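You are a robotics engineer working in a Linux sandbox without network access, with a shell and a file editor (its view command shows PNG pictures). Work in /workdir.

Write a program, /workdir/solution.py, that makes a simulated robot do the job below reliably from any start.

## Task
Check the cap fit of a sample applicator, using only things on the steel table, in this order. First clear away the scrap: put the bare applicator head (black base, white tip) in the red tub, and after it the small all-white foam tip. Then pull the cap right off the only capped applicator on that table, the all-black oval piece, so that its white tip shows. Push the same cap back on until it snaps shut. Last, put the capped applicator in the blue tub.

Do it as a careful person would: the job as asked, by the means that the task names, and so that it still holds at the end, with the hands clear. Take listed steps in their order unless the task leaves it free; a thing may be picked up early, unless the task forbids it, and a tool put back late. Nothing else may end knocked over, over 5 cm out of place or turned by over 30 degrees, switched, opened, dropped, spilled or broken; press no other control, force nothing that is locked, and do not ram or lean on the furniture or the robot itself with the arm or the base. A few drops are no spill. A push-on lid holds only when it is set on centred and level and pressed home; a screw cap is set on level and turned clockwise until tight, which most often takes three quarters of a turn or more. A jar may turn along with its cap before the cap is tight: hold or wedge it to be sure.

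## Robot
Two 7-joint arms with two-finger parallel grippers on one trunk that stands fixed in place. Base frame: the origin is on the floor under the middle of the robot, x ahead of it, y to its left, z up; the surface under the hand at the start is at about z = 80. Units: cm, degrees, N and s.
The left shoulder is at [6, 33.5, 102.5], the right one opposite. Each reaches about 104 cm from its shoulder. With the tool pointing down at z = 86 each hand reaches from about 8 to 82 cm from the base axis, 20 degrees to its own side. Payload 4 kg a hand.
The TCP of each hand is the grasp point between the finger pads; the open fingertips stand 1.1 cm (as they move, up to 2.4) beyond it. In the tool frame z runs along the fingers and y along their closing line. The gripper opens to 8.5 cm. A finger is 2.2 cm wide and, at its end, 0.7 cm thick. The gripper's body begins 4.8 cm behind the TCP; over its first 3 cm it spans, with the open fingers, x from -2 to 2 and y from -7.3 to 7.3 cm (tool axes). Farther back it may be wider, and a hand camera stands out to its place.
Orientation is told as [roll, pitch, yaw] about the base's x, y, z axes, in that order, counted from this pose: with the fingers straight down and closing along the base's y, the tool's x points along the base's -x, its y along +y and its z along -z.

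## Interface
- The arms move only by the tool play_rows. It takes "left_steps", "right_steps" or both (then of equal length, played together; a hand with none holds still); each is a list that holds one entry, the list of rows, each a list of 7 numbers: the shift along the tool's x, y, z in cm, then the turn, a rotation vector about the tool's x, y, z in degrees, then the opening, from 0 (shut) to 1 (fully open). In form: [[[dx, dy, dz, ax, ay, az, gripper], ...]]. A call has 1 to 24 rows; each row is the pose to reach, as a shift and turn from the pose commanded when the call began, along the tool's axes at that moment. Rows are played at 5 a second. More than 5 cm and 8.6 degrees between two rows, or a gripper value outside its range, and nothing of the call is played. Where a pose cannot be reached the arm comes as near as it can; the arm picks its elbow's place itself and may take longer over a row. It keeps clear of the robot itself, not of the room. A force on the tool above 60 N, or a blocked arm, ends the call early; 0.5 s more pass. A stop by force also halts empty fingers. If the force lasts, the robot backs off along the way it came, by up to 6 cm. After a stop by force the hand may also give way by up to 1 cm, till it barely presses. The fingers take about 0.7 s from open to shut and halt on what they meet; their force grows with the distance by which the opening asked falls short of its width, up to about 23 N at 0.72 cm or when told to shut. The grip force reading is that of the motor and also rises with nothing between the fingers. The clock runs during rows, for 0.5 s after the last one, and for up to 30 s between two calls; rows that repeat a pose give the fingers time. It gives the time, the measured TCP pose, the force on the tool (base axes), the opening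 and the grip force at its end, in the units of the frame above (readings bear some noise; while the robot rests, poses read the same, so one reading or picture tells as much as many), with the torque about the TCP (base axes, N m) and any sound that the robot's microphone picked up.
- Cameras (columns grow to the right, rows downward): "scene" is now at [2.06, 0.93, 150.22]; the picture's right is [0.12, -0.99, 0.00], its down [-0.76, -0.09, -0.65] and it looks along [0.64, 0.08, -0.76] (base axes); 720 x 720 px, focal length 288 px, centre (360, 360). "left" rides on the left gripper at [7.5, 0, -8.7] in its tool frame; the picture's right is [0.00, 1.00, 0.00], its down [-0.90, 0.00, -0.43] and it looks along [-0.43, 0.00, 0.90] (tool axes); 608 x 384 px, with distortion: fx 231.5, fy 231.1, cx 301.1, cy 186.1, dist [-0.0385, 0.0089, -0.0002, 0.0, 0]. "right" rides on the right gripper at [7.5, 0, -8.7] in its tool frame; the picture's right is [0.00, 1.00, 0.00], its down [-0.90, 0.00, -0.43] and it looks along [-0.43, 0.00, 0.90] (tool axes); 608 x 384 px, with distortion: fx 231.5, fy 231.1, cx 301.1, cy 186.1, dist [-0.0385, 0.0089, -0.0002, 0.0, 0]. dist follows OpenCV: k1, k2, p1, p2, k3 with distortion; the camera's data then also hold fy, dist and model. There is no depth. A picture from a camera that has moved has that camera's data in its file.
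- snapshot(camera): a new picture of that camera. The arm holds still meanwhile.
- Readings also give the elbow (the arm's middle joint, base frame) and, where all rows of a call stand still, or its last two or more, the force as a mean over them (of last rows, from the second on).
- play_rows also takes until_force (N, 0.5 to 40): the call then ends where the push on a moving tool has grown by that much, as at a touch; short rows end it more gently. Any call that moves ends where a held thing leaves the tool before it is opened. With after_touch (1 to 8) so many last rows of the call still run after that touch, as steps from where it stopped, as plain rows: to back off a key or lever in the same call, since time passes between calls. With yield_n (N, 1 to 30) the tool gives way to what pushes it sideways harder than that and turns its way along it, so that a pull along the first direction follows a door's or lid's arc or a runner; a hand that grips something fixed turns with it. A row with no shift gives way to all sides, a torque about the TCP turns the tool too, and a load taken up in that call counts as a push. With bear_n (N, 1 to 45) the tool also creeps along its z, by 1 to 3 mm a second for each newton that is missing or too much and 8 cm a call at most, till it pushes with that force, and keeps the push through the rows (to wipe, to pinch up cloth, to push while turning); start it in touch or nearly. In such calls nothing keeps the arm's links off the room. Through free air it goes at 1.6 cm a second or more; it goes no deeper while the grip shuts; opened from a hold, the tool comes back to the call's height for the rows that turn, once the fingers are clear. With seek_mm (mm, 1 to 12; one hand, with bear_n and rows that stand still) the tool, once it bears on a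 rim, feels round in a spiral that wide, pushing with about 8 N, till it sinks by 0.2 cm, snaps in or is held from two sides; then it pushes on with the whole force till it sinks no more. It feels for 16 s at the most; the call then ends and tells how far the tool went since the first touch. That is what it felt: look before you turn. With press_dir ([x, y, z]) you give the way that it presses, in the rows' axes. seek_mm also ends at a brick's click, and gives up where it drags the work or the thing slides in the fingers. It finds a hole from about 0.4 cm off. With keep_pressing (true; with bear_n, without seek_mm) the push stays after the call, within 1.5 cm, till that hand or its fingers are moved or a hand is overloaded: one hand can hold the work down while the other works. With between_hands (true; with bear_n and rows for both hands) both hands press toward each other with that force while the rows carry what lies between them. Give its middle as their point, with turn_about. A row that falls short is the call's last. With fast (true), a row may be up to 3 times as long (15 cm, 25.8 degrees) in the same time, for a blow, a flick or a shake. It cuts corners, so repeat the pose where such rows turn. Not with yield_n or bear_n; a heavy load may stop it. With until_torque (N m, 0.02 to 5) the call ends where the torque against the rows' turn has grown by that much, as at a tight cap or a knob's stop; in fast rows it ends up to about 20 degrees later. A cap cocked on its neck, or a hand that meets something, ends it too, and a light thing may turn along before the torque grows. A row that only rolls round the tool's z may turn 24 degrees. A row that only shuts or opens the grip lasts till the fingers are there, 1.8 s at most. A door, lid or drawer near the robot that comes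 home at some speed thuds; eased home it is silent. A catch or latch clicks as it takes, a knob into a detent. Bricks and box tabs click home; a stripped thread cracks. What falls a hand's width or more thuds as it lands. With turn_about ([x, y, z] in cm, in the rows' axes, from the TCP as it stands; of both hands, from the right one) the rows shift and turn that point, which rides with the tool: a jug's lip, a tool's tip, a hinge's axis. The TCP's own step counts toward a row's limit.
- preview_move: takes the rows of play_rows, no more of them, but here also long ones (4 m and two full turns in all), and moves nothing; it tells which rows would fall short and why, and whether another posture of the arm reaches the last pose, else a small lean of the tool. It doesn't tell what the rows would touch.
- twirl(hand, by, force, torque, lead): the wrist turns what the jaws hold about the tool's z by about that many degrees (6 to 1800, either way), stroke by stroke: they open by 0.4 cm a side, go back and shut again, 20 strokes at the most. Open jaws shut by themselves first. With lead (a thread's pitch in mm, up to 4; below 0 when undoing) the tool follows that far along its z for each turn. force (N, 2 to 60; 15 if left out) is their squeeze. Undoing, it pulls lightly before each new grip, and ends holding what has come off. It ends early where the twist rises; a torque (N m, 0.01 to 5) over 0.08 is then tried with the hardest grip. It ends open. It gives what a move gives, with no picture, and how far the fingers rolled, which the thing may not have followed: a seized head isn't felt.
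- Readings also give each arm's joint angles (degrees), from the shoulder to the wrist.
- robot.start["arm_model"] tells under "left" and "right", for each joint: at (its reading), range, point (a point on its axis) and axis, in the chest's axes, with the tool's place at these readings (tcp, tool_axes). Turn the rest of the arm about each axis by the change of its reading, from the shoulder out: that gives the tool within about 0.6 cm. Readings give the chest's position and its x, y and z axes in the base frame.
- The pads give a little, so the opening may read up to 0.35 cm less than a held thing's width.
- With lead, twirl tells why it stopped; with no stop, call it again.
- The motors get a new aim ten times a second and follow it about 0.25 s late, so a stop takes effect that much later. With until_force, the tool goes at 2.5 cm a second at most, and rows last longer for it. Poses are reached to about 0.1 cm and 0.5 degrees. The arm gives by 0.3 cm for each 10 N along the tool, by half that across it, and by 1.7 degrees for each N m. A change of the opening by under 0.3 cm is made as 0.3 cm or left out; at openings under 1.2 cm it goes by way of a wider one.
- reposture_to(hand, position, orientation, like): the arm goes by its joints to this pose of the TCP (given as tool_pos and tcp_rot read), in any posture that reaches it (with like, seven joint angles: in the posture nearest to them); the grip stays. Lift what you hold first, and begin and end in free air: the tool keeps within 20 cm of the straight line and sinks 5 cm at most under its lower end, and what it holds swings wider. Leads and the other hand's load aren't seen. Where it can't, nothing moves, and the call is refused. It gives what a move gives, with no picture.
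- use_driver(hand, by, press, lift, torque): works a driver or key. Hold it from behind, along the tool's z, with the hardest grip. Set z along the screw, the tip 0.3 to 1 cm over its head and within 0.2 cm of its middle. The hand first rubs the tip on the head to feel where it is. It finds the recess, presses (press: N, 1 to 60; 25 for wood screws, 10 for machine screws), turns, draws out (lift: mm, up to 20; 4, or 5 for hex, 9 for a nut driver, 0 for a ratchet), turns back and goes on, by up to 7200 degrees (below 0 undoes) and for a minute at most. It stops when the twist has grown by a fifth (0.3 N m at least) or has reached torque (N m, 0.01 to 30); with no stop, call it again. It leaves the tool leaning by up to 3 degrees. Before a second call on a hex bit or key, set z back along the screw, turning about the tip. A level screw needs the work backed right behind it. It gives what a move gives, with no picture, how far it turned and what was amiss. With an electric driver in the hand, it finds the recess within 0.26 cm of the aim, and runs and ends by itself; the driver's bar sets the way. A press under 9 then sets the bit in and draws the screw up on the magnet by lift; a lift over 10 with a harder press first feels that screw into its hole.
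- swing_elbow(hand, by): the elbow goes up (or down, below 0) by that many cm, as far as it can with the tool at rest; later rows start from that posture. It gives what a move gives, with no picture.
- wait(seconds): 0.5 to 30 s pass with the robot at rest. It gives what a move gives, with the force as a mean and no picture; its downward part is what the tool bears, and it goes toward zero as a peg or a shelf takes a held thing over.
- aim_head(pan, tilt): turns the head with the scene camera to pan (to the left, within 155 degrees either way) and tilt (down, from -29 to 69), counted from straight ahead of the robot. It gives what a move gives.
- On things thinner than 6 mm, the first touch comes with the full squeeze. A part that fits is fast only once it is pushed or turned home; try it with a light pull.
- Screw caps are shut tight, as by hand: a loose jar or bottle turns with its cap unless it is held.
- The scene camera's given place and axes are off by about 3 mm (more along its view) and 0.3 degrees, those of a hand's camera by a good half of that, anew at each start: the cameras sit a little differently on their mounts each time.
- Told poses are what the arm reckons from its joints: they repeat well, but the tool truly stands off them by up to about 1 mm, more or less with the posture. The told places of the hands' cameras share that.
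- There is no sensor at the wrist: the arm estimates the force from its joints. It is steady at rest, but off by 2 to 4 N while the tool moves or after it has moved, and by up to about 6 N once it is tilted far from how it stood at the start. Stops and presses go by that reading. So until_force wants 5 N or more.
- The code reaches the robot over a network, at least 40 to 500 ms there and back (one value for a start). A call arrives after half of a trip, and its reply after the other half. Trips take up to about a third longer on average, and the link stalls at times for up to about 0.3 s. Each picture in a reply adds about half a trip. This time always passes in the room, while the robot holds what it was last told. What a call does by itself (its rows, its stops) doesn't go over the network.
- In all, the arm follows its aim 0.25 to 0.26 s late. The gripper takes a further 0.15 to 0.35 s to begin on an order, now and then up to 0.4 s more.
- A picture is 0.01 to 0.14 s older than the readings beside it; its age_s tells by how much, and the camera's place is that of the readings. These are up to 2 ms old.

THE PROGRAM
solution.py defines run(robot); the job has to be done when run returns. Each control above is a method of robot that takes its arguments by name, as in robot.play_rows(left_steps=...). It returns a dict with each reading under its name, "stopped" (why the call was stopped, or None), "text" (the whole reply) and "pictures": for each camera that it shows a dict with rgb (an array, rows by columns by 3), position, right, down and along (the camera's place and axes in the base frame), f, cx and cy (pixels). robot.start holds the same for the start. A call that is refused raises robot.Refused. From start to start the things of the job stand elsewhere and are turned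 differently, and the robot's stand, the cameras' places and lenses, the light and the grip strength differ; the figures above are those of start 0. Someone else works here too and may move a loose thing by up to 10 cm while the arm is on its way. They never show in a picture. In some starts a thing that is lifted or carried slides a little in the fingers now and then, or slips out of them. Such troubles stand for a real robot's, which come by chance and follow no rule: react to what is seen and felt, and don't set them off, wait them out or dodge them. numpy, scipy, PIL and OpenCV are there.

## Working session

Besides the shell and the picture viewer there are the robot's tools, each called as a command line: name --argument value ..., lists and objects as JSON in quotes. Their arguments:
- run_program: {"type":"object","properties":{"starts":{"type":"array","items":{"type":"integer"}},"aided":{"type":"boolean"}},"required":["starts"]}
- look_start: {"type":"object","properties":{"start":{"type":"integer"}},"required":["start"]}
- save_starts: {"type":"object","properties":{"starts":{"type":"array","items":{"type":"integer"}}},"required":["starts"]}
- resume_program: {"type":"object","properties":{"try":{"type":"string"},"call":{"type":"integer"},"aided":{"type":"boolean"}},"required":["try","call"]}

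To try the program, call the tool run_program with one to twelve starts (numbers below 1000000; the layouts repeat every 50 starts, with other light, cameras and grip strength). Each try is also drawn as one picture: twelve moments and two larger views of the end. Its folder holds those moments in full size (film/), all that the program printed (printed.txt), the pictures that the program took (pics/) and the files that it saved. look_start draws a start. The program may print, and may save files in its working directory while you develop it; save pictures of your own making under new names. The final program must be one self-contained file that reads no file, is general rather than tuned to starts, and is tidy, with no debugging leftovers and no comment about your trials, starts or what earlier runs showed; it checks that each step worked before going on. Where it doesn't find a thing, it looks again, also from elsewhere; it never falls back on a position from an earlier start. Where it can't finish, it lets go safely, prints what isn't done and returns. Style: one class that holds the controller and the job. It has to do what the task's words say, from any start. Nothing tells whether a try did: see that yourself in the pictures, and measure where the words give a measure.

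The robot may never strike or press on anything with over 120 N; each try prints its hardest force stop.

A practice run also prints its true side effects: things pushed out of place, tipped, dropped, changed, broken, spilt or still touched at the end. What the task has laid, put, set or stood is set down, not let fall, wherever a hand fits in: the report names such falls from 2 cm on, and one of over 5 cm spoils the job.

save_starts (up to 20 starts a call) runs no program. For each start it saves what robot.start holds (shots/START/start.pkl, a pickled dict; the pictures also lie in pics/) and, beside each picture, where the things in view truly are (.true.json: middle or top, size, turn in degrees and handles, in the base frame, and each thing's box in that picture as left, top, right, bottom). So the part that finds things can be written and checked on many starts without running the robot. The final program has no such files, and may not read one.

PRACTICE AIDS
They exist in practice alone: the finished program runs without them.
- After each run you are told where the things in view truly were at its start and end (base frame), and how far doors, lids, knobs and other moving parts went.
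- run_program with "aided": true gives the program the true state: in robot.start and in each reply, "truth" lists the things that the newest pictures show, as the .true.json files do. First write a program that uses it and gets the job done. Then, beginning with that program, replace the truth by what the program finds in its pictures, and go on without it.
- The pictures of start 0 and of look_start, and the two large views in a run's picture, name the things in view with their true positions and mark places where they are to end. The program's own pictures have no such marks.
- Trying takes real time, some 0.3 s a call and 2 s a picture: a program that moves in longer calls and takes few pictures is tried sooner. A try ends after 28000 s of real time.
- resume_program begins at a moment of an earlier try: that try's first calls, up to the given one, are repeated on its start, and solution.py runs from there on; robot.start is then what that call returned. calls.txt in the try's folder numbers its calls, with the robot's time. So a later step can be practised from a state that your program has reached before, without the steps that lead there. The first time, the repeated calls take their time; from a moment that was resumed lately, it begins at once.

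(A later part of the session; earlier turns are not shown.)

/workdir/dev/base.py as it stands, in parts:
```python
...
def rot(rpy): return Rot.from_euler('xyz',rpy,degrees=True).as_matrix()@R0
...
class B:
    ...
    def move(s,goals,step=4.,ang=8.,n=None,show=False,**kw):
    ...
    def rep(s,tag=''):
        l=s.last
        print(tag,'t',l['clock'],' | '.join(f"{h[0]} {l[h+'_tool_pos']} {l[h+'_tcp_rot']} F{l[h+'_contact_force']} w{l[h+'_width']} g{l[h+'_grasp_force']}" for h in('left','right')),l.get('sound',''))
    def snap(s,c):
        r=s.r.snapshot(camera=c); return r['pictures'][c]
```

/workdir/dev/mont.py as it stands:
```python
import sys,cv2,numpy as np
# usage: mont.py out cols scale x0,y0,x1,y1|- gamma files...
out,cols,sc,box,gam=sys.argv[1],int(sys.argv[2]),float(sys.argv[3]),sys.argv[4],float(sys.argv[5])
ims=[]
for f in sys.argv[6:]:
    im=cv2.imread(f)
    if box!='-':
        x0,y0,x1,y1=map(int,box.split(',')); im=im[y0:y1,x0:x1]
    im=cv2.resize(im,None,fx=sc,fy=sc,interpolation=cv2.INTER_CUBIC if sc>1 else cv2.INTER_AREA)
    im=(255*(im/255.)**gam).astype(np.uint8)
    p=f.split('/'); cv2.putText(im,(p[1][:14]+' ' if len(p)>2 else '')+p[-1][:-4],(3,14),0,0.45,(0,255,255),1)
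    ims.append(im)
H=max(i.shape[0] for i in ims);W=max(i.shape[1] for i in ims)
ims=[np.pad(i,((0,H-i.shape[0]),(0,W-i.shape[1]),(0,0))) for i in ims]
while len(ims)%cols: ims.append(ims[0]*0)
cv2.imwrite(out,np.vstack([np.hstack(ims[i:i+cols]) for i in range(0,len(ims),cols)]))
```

View /workdir/view/a.png

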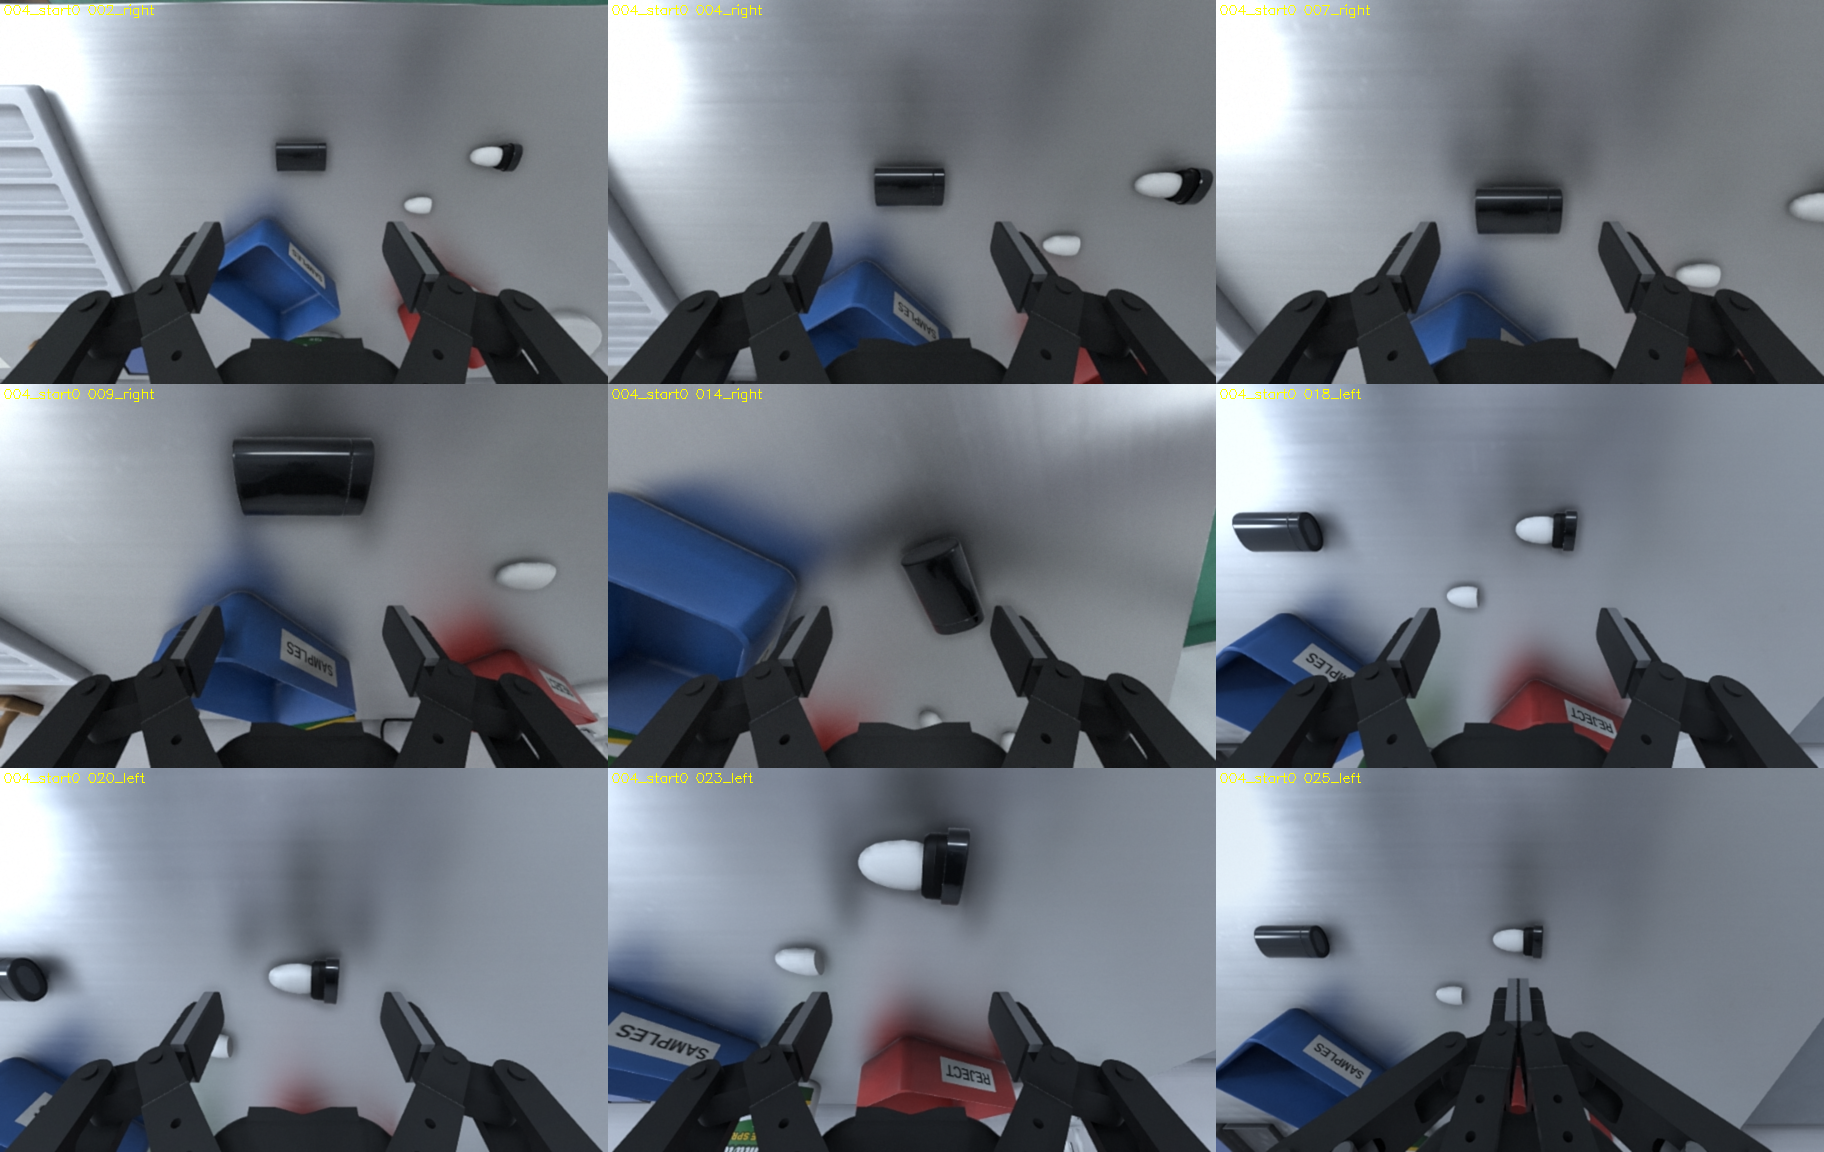

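View /workdir/view/b.png

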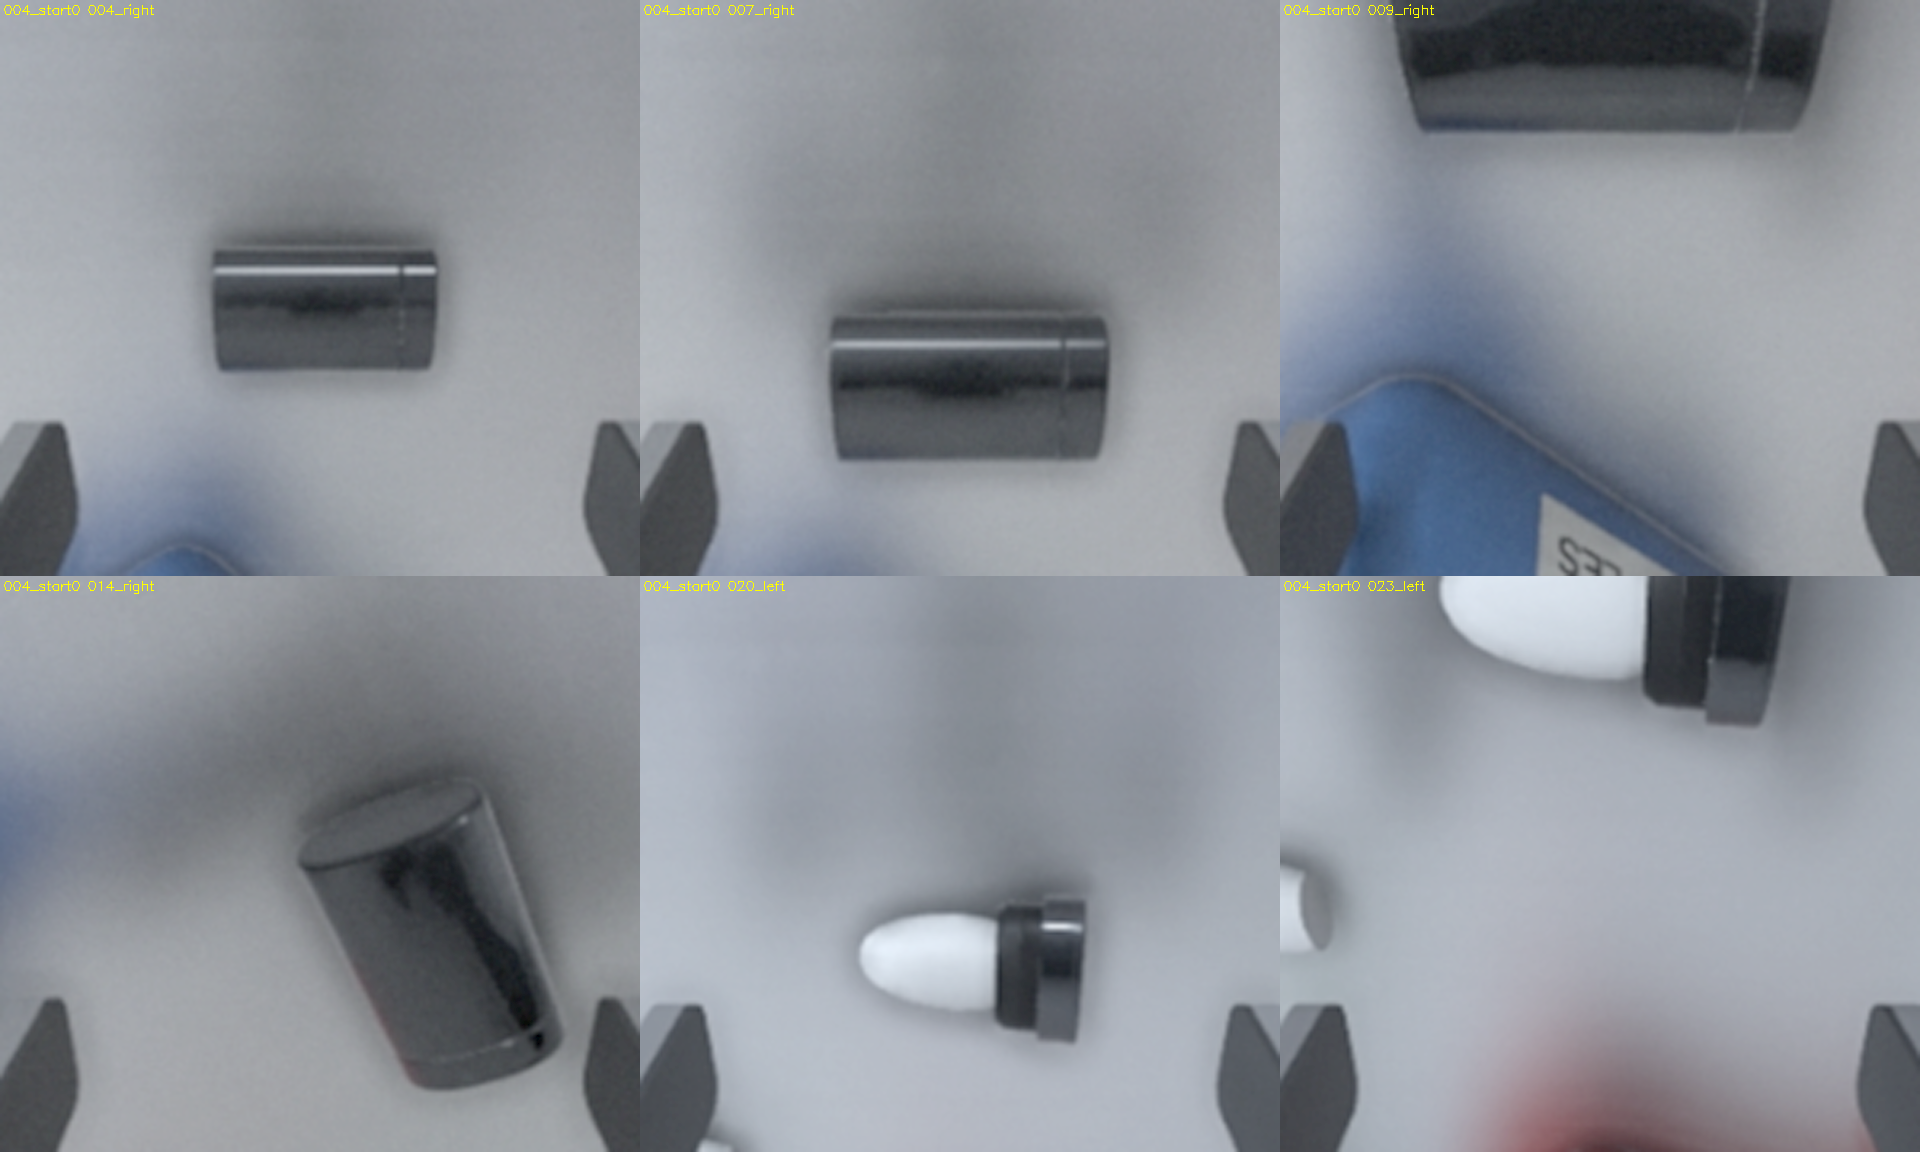

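```bash
cd /workdir; cat >> dev/base.py <<'E'
    def truth(s,names=('capped applicator','black cap')):
        for t in s.last.get('truth',[]):
            if t['name'] in names: print('     ',t['name'],t['centre'],t['yaw'],t['tilt'])
def frame(x,z):
    z=np.array(z,float);z/=np.linalg.norm(z);x=np.array(x,float);x-=z*(x@z);x/=np.linalg.norm(x)
    return np.column_stack([x,np.cross(z,x),z])
def tipz(w): return 1.1+0.93*(np.sqrt(5.715**2-(3.76-(8.5-w)/2)**2)-4.3)
E
cat > dev/e2.py <<'E'
def run(robot):
    b=B(robot)
    def extra():
        t=b.last['text'].split('\n')
        print('     ',[x for x in t if not any(k in x for k in('_tool_pos','_tcp_rot','_contact','_width','_grasp','chest','head pan','clock','_elbow','torque'))])
    C=np.array([57,-11.3,80.9])
    Rr=rot([0,0,-90])
    b.move({'right':(C+[0,0,12],Rr,0.6)}); b.rep(); b.snap('right')
    b.move({'right':(C+[0,0,1.7],Rr,0.6)},step=2); b.rep(); b.snap('right')
    b.move({'right':(C+[0,0,1.7],Rr,0.0)}); b.rep('closed'); b.snap('right');b.truth()
    b.move({'right':(C+[0,0,6],Rr,0.0)},step=1.5); b.rep('lift'); b.snap('right');b.truth()
    be=np.radians(45); a=np.array([0,np.cos(be),np.sin(be)]); zr=np.array([0,np.sin(be),-np.cos(be)])
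    Rr=frame(a,zr); G=np.array([55,-8,83.5])
    b.move({'right':(G-1.7*zr,Rr,0.0)},step=2,ang=5); b.rep('lean');extra(); b.snap('right');b.truth()
    Rl=frame([-1,0,0],-a); end=G+3.3*a
    b.move({'left':(end+a*10,Rl,0.5)}); b.rep('left near');extra(); b.snap('left'); b.snap('right')
    b.move({'left':(end+a*3.5,Rl,0.4)},step=2); b.rep('left near'); b.snap('left'); b.snap('right')
    pl=end+a*(tipz(1.8)-0.65)
    b.move({'left':(pl,Rl,0.4)},step=1); b.rep('left at');extra(); b.snap('left')
    b.move({'left':(pl,Rl,0.0)}); b.rep('left closed'); b.snap('left'); b.snap('right'); b.snap('scene');b.truth()
    for d in (0.2,0.4,0.6,0.8,1.0,1.3,1.6,2.5,4,5.5):
        b.move({'left':(pl+a*d,Rl,0.0)},step=0.5); b.rep(f'pull {d}');extra();b.truth()
    b.snap('left'); b.snap('right'); b.snap('scene');b.truth()
    for d in (3,1.5,1,0.7,0.4,0.2,0,-0.2,-0.4,-0.6,-0.8,-1.0):
        b.move({'left':(pl+a*d,Rl,0.0)},step=0.5); b.rep(f'push {d}');extra();b.truth()
    b.snap('left'); b.snap('right');b.truth()
    b.move({'left':(pl,Rl,0.0)}); b.rep('relax')
    b.move({'left':(pl,Rl,0.4)}); b.rep('open'); 
    b.move({'left':(pl+a*3,Rl,0.4)}); b.rep('back');b.snap('left'); b.snap('right');b.truth()
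E
cat dev/base.py dev/e2.py > solution.py
```

```text
(no output)
```

run_program --starts '[0]' --aided true

```text
start 0: the program ran to its end; ended at 54 s after 54 calls; force stops 0; side effects: heap piece/cap is still touched; picture: runs/005_start0/film.png
truly, at the start (base frame, cm): applicator head middle [57.0, 9.8, 80.7], turned 0.0 degrees; reject tub middle [81.6, 12.8, 82.5], turned 57.0 degrees; spare white tip middle [63.0, 3.0, 80.6], turned 0.0 degrees; capped applicator middle [57.0, -10.2, 80.9], turned 0.0 degrees; sample tub middle [73.4, -13.9, 82.5], turned 38.0 degrees; black cap middle [57.0, -10.9, 80.9], turned 0.0 degrees
truly, at the end (base frame, cm): applicator head middle [57.0, 9.8, 80.7], turned 0.0 degrees; reject tub middle [81.6, 12.8, 82.5], turned 57.0 degrees; spare white tip middle [63.0, 3.0, 80.6], turned 0.0 degrees; capped applicator middle [55.0, -7.1, 84.3], turned 0.0 degrees; sample tub middle [73.4, -13.9, 82.5], turned 38.0 degrees; black cap middle [55.0, -7.7, 83.8], turned 0.0 degrees; spray bottle middle [89.6, -8.0, 93.5], turned -90.0 degrees; spray bottle trigger middle [89.6, -4.3, 102.5], turned to -0.0 degrees (shut 0.0, open 20.0)
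truly, parts that move: spray bottle trigger turns from 0 (shut) to 20 (open) degrees: -0 at the start, -0 to -0 on the way, -0 at the end; inspection lamp switch slides from 0 (shut) to 2 (open) mm: -0 at the start, -0 to -0 on the way, -0 at the end
 [-44.9, -0.1, 0.1] F[0.2, 6.2, 7.6] w1.84 g23.1 | r [55.08, -9.39, 84.56] [0.1, 44.7, -89.9] F[1.7, -2.4, -2.9] w3.08 g22.9 
      ['left_joint angles: [-12.5, 61.0, -57.2, 90.3, 10.2, 28.6, 154.7]', 'right_joint angles: [-26.9, 58.8, -50.8, 96.0, -5.4, 34.1, 90.5]', "left joints allow a turn about the tool's z of: [60.0, -360.0]"]
      capped applicator [55.1, -7.4, 84.2] 0.0 135
      black cap [55.0, -7.9, 83.6] 0.0 135
push -0.6 t 46.8 l [55.06, -4.61, 86.91] [-45.0, -0.1, 0.1] F[-0.1, 6.8, 7.2] w1.84 g22.9 | r [55.07, -9.45, 84.5] [0.0, 44.6, -89.9] F[2.0, -2.8, -4.1] w3.08 g22.7 
      ['left_joint angles: [-12.5, 61.1, -57.2, 90.2, 10.2, 28.5, 154.7]', 'right_joint angles: [-26.9, 58.8, -50.7, 96.0, -5.4, 34.1, 90.5]', "left joints allow a turn about the tool's z of: [60.0, -360.0]"]
      capped applicator [55.1, -7.4, 84.1] 0.0 135
      black cap [55.1, -8.0, 83.5] 0.0 135
push -0.8 t 47.7 l [55.08, -4.72, 86.82] [-45.0, -0.1, 0.1] F[0.5, 7.2, 8.4] w1.84 g23.1 | r [55.09, -9.55, 84.4] [0.0, 44.5, -90.0] F[2.2, -4.0, -5.2] w3.08 g23.1 
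      ['left_joint angles: [-12.3, 61.2, -57.1, 90.2, 10.3, 28.4, 154.7]', 'right_joint angles: [-26.9, 58.8, -50.6, 96.0, -5.4, 34.1, 90.5]', "left joints allow a turn about the tool's z of: [60.0, -360.0]"]
      capped applicator [55.1, -7.5, 84.0] 0.0 135
      black cap [55.1, -8.1, 83.4] 0.0 135
push -1.0 t 48.7 l [55.1, -4.83, 86.76] [-45.0, -0.1, 0.2] F[0.1, 9.3, 8.6] w1.84 g22.3 | r [55.11, -9.66, 84.32] [0.0, 44.4, -90.1] F[2.1, -5.1, -6.3] w3.08 g22.4 
      ['left_joint angles: [-12.2, 61.3, -57.0, 90.1, 10.3, 28.2, 154.6]', 'right_joint angles: [-27.0, 58.8, -50.5, 96.0, -5.3, 34.1, 90.5]', "left joints allow a turn about the tool's z of: [60.0, -360.0]"]
      capped applicator [55.1, -7.6, 83.9] 0.0 135
      black cap [55.1, -8.2, 83.4] 0.0 135
      capped applicator [55.1, -7.6, 83.9] 0.0 135
      black cap [55.1, -8.2, 83.4] 0.0 135
relax t 50.6 l [54.95, -4.38, 87.1] [-45.0, -0.1, 0.1] F[2.8, 0.0, 2.8] w1.84 g22.4 | r [55.0, -9.2, 84.67] [0.1, 44.8, -89.7] F[1.8, -0.9, -2.3] w3.08 g23.4 
open t 52.0 l [54.97, -4.39, 87.04] [-44.9, -0.1, 0.1] F[1.5, -1.0, 0.1] w3.44 g0.0 | r [55.03, -9.15, 84.73] [0.1, 44.9, -89.7] F[1.5, 1.8, 0.4] w3.08 g22.8 
back t 53.0 l [54.97, -2.32, 89.22] [-44.9, -0.2, 0.1] F[0.8, -1.8, -0.5] w3.44 g0.0 | r [55.02, -9.16, 84.72] [0.1, 44.9, -89.7] F[1.4, 2.2, 0.4] w3.08 g22.7 
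      capped applicator [55.0, -7.1, 84.4] 0.0 135
      black cap [55.0, -7.7, 83.8] 0.0 135
```

```bash
cd /workdir; sed -E "s/'(left|right)_joint angles: \[[^]]*\]',? ?//g; s/\"(left|right) joints allow[^\"]*\"//g" runs/005_start0/printed.txt | grep -v '^ *\[ *,* *\]$' | cut -c1-220; ls runs/005_start0/pics/*.png
```

```text
 t 3.1 l [41.75, 19.21, 113.6] [0.0, 0.0, 0.0] F[0.2, -0.1, 1.6] w8.52 g0.0 | r [57.08, -11.19, 92.94] [0.0, -0.2, -90.1] F[-0.9, -0.3, 0.5] w5.12 g0.0 
 t 5.5 l [41.75, 19.21, 113.6] [0.0, 0.0, 0.0] F[0.2, -0.2, 1.7] w8.52 g0.1 | r [57.05, -11.26, 82.55] [0.1, -0.2, -89.8] F[-0.3, 0.8, 2.4] w5.12 g0.0 
closed t 7.9 l [41.75, 19.21, 113.6] [0.0, 0.0, 0.0] F[0.2, -0.2, 1.6] w8.52 g0.1 | r [57.04, -11.27, 82.59] [0.1, -0.2, -89.9] F[-0.3, 0.8, 2.4] w3.08 g23.1 
      capped applicator [57.0, -10.2, 80.9] 0.0 90
      black cap [57.0, -10.9, 80.9] 0.0 90
lift t 9.6 l [41.75, 19.21, 113.6] [0.0, 0.0, 0.0] F[0.3, -0.2, 1.6] w8.52 g0.1 | r [57.07, -11.24, 86.96] [0.1, -0.2, -89.9] F[-0.8, 0.6, -0.1] w3.08 g23.1 
      capped applicator [57.1, -10.2, 85.3] 0.0 90
      black cap [57.1, -10.9, 85.3] 0.0 90
lean t 12.7 l [41.75, 19.21, 113.61] [0.0, 0.0, 0.0] F[0.6, 0.2, 0.9] w8.52 g0.1 | r [55.02, -9.15, 84.77] [0.2, 44.9, -89.6] F[1.0, 0.9, 1.3] w3.08 g22.3 
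      capped applicator [55.0, -7.2, 84.3] 0.0 135
      black cap [55.0, -7.7, 83.8] 0.0 135
left near t 15.5 l [54.97, 1.42, 92.91] [-44.8, 0.0, 0.0] F[0.1, 0.4, 2.2] w4.32 g0.0 | r [55.03, -9.14, 84.73] [0.2, 44.9, -89.7] F[1.1, 0.9, 1.2] w3.08 g22.4 
left near t 18.0 l [55.02, -3.28, 88.26] [-44.9, 0.0, 0.0] F[0.7, 1.1, 1.3] w3.44 g0.2 | r [55.03, -9.14, 84.72] [0.1, 44.9, -89.7] F[1.2, 0.8, 1.0] w3.08 g22.7 
left at t 20.0 l [54.94, -4.42, 87.08] [-44.9, 0.0, 0.1] F[1.8, -0.2, 1.3] w3.44 g0.0 | r [55.02, -9.15, 84.71] [0.1, 44.9, -89.7] F[1.2, 0.7, 0.9] w3.08 g22.8 
left closed t 21.8 l [54.96, -4.43, 87.09] [-44.9, 0.0, 0.1] F[2.4, 0.7, -0.3] w1.84 g22.8 | r [55.02, -9.18, 84.73] [0.1, 44.9, -89.7] F[1.0, 0.4, 1.0] w3.08 g23.0 
      capped applicator [55.0, -7.2, 84.3] 0.0 135
      black cap [55.0, -7.7, 83.8] 0.0 135
pull 0.2 t 24.0 l [54.96, -4.35, 87.14] [-44.9, 0.0, 0.1] F[2.0, -1.8, -1.6] w1.84 g22.9 | r [54.99, -9.11, 84.78] [0.1, 45.0, -89.6] F[0.7, 1.7, 2.4] w3.08 g22.8 
      capped applicator [55.0, -7.1, 84.3] 0.0 135
      black cap [55.0, -7.6, 83.8] 0.0 135
pull 0.4 t 25.0 l [54.9, -4.26, 87.22] [-44.8, 0.0, 0.1] F[1.4, -3.3, -2.2] w1.84 g22.6 | r [54.98, -9.01, 84.85] [0.1, 45.1, -89.6] F[0.3, 3.2, 4.0] w3.08 g22.9 
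      capped applicator [54.9, -7.1, 84.4] 0.0 135
      black cap [54.9, -7.6, 83.9] 0.0 135
pull 0.6 t 26.0 l [55.01, -3.99, 87.59] [-44.9, 0.0, 0.1] F[1.1, 0.6, 0.0] w1.84 g22.9 | r [55.08, -9.33, 84.61] [0.0, 44.9, -89.9] F[0.4, 1.0, 0.0] w3.08 g22.7 
      [, 'heard: pop']
      capped applicator [55.0, -6.8, 84.8] 0.0 135
      black cap [55.0, -7.8, 83.7] 0.0 135
pull 0.8 t 27.1 l [54.96, -3.93, 87.64] [-44.9, 0.0, 0.1] F[1.7, -1.2, 0.8] w1.84 g22.7 | r [55.02, -9.16, 84.71] [0.1, 44.9, -89.7] F[0.7, 1.2, 0.4] w3.08 g23.2 
      capped applicator [55.0, -6.7, 84.8] 0.0 135
      black cap [55.0, -7.7, 83.8] 0.0 135
pull 1.0 t 28.0 l [54.95, -3.69, 87.78] [-44.9, 0.0, 0.1] F[1.0, -3.8, -1.2] w1.84 g23.0 | r [55.02, -9.16, 84.71] [0.1, 44.9, -89.7] F[0.8, 1.2, 0.4] w3.08 g22.3 
      capped applicator [55.0, -6.5, 85.0] 0.0 135
      black cap [55.0, -7.7, 83.8] 0.0 135
pull 1.3 t 29.0 l [55.03, -3.49, 88.01] [-44.9, -0.1, 0.1] F[0.0, 1.1, -0.3] w1.84 g22.4 | r [55.02, -9.17, 84.71] [0.1, 44.9, -89.7] F[0.8, 1.1, 0.4] w3.08 g22.9 
      capped applicator [55.0, -6.3, 85.2] 0.0 135
      black cap [55.0, -7.7, 83.8] 0.0 135
pull 1.6 t 30.0 l [54.99, -3.27, 88.21] [-44.9, -0.1, 0.1] F[0.1, -0.5, -0.3] w1.84 g22.4 | r [55.02, -9.17, 84.71] [0.1, 44.9, -89.7] F[0.8, 1.2, 0.4] w3.08 g23.0 
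      capped applicator [55.0, -6.1, 85.4] 0.0 135
      black cap [55.0, -7.7, 83.8] 0.0 135
pull 2.5 t 31.2 l [54.93, -2.69, 88.83] [-44.9, 0.0, 0.1] F[2.4, -1.7, 0.6] w1.84 g22.3 | r [55.02, -9.16, 84.71] [0.1, 44.9, -89.7] F[0.7, 1.2, 0.4] w3.08 g22.8 
      capped applicator [54.9, -5.5, 86.0] 0.0 135
      black cap [55.0, -7.7, 83.8] 0.0 135
pull 4 t 32.6 l [55.01, -1.6, 89.93] [-44.9, -0.1, 0.1] F[-0.5, -2.7, -0.9] w1.84 g22.0 | r [55.02, -9.16, 84.71] [0.1, 44.9, -89.7] F[0.7, 1.2, 0.5] w3.08 g23.0 
      capped applicator [55.0, -4.4, 87.1] 0.0 135
      black cap [55.0, -7.7, 83.8] 0.0 135
pull 5.5 t 34.2 l [55.01, -0.49, 90.98] [-44.9, -0.1, 0.1] F[0.7, -2.2, -0.4] w1.84 g22.6 | r [55.02, -9.16, 84.71] [0.1, 44.9, -89.7] F[0.8, 1.1, 0.4] w3.08 g23.0 
      capped applicator [55.0, -3.3, 88.2] 0.0 135
      black cap [55.0, -7.7, 83.8] 0.0 135
      capped applicator [55.0, -3.3, 88.2] 0.0 135
      black cap [55.0, -7.7, 83.8] 0.0 135
push 3 t 37.2 l [54.91, -2.37, 89.16] [-44.9, 0.0, 0.0] F[-1.3, 1.4, 0.5] w1.84 g23.1 | r [55.02, -9.16, 84.72] [0.1, 44.9, -89.7] F[0.7, 1.3, 0.6] w3.08 g22.6 
      capped applicator [54.9, -5.1, 86.3] 0.0 135
      black cap [55.0, -7.7, 83.8] 0.0 135
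push 1.5 t 38.8 l [54.99, -3.39, 88.1] [-44.9, 0.0, 0.1] F[1.0, 1.4, 1.4] w1.84 g23.1 | r [55.03, -9.16, 84.71] [0.1, 44.9, -89.7] F[0.7, 1.3, 0.6] w3.08 g23.1 
      capped applicator [55.0, -6.2, 85.3] 0.0 135
      black cap [55.0, -7.7, 83.8] 0.0 135
push 1 t 39.8 l [54.93, -3.73, 87.8] [-44.9, 0.0, 0.1] F[1.5, 0.5, 0.8] w1.84 g22.9 | r [55.03, -9.16, 84.71] [0.1, 44.9, -89.7] F[0.7, 1.3, 0.6] w3.08 g22.5 
      capped applicator [55.0, -6.5, 85.0] 0.0 135
      black cap [55.0, -7.7, 83.8] 0.0 135
push 0.7 t 40.8 l [55.0, -3.93, 87.61] [-44.9, 0.0, 0.1] F[1.1, 1.5, 1.7] w1.84 g23.1 | r [55.02, -9.16, 84.71] [0.1, 44.9, -89.7] F[0.7, 1.3, 0.6] w3.08 g22.5 
      capped applicator [55.0, -6.7, 84.8] 0.0 135
      black cap [55.0, -7.7, 83.8] 0.0 135
push 0.4 t 41.8 l [55.02, -4.17, 87.36] [-44.9, -0.1, 0.1] F[2.5, 1.4, 0.1] w1.84 g21.9 | r [55.05, -9.19, 84.73] [0.1, 44.9, -89.7] F[1.0, 1.4, 0.6] w3.08 g23.1 
      capped applicator [55.0, -7.0, 84.6] 0.0 135
      black cap [55.0, -7.7, 83.8] 0.0 135
push 0.2 t 42.8 l [55.0, -4.27, 87.24] [-44.9, 0.0, 0.1] F[2.1, 1.6, 2.3] w1.84 g22.8 | r [55.03, -9.17, 84.71] [0.1, 44.9, -89.8] F[1.2, 1.4, 0.5] w3.08 g22.9 
      capped applicator [55.0, -7.1, 84.4] 0.0 135
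      black cap [55.0, -7.7, 83.8] 0.0 135
push 0 t 43.8 l [55.03, -4.41, 87.13] [-44.9, 0.0, 0.1] F[1.6, 3.9, 3.4] w1.84 g23.2 | r [55.05, -9.22, 84.69] [0.1, 44.9, -89.8] F[1.5, 0.5, -0.3] w3.08 g22.6 
      capped applicator [55.0, -7.2, 84.3] 0.0 135
      black cap [55.0, -7.8, 83.7] 0.0 135
push -0.2 t 44.8 l [54.99, -4.46, 87.07] [-44.9, -0.1, 0.1] F[0.8, 3.3, 4.0] w1.84 g23.0 | r [55.03, -9.29, 84.63] [0.1, 44.8, -89.8] F[1.1, -1.0, -1.8] w3.08 g23.0 
      capped applicator [55.0, -7.2, 84.3] 0.0 135
      black cap [55.0, -7.8, 83.7] 0.0 135
push -0.4 t 45.8 l [55.04, -4.58, 86.99] [-44.9, -0.1, 0.1] F[0.2, 6.2, 7.6] w1.84 g23.1 | r [55.08, -9.39, 84.56] [0.1, 44.7, -89.9] F[1.7, -2.4, -2.9] w3.08 g22.9 
      capped applicator [55.1, -7.4, 84.2] 0.0 135
      black cap [55.0, -7.9, 83.6] 0.0 135
push -0.6 t 46.8 l [55.06, -4.61, 86.91] [-45.0, -0.1, 0.1] F[-0.1, 6.8, 7.2] w1.84 g22.9 | r [55.07, -9.45, 84.5] [0.0, 44.6, -89.9] F[2.0, -2.8, -4.1] w3.08 g22.7 
      capped applicator [55.1, -7.4, 84.1] 0.0 135
      black cap [55.1, -8.0, 83.5] 0.0 135
push -0.8 t 47.7 l [55.08, -4.72, 86.82] [-45.0, -0.1, 0.1] F[0.5, 7.2, 8.4] w1.84 g23.1 | r [55.09, -9.55, 84.4] [0.0, 44.5, -90.0] F[2.2, -4.0, -5.2] w3.08 g23.1 
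      capped applicator [55.1, -7.5, 84.0] 0.0 135
      black cap [55.1, -8.1, 83.4] 0.0 135
push -1.0 t 48.7 l [55.1, -4.83, 86.76] [-45.0, -0.1, 0.2] F[0.1, 9.3, 8.6] w1.84 g22.3 | r [55.11, -9.66, 84.32] [0.0, 44.4, -90.1] F[2.1, -5.1, -6.3] w3.08 g22.4 
      capped applicator [55.1, -7.6, 83.9] 0.0 135
      black cap [55.1, -8.2, 83.4] 0.0 135
      capped applicator [55.1, -7.6, 83.9] 0.0 135
      black cap [55.1, -8.2, 83.4] 0.0 135
relax t 50.6 l [54.95, -4.38, 87.1] [-45.0, -0.1, 0.1] F[2.8, 0.0, 2.8] w1.84 g22.4 | r [55.0, -9.2, 84.67] [0.1, 44.8, -89.7] F[1.8, -0.9, -2.3] w3.08 g23.4 
open t 52.0 l [54.97, -4.39, 87.04] [-44.9, -0.1, 0.1] F[1.5, -1.0, 0.1] w3.44 g0.0 | r [55.03, -9.15, 84.73] [0.1, 44.9, -89.7] F[1.5, 1.8, 0.4] w3.08 g22.8 
back t 53.0 l [54.97, -2.32, 89.22] [-44.9, -0.2, 0.1] F[0.8, -1.8, -0.5] w3.44 g0.0 | r [55.02, -9.16, 84.72] [0.1, 44.9, -89.7] F[1.4, 2.2, 0.4] w3.08 g22.7 
      capped applicator [55.0, -7.1, 84.4] 0.0 135
      black cap [55.0, -7.7, 83.8] 0.0 135
runs/005_start0/pics/000_left.png
runs/005_start0/pics/000_right.png
runs/005_start0/pics/000_scene.png
runs/005_start0/pics/002_right.png
runs/005_start0/pics/005_right.png
runs/005_start0/pics/007_right.png
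runs/005_start0/pics/009_right.png
runs/005_start0/pics/012_right.png
runs/005_start0/pics/014_left.png
runs/005_start0/pics/015_right.png
runs/005_start0/pics/018_left.png
runs/005_start0/pics/019_right.png
runs/005_start0/pics/021_left.png
runs/005_start0/pics/023_left.png
runs/005_start0/pics/024_right.png
runs/005_start0/pics/025_scene.png
runs/005_start0/pics/038_left.png
runs/005_start0/pics/039_right.png
runs/005_start0/pics/040_scene.png
runs/005_start0/pics/055_left.png
runs/005_start0/pics/056_right.png
runs/005_start0/pics/061_left.png
runs/005_start0/pics/062_right.png
```

```bash
cd /workdir; P=runs/005_start0/pics; python3 dev/mont.py view/a.png 3 1 - 0.8 $P/00[27]_right.png $P/015_right.png $P/014_left.png $P/018_left.png $P/019_right.png $P/038_left.png $P/039_right.png $P/061_left.png
python3 dev/mont.py view/b.png 3 3.2 200,90,400,270 0.6 $P/0{18,23,38,55,61}_left.png $P/0{19,24,39,56}_right.png
```

```text
(no output)
```

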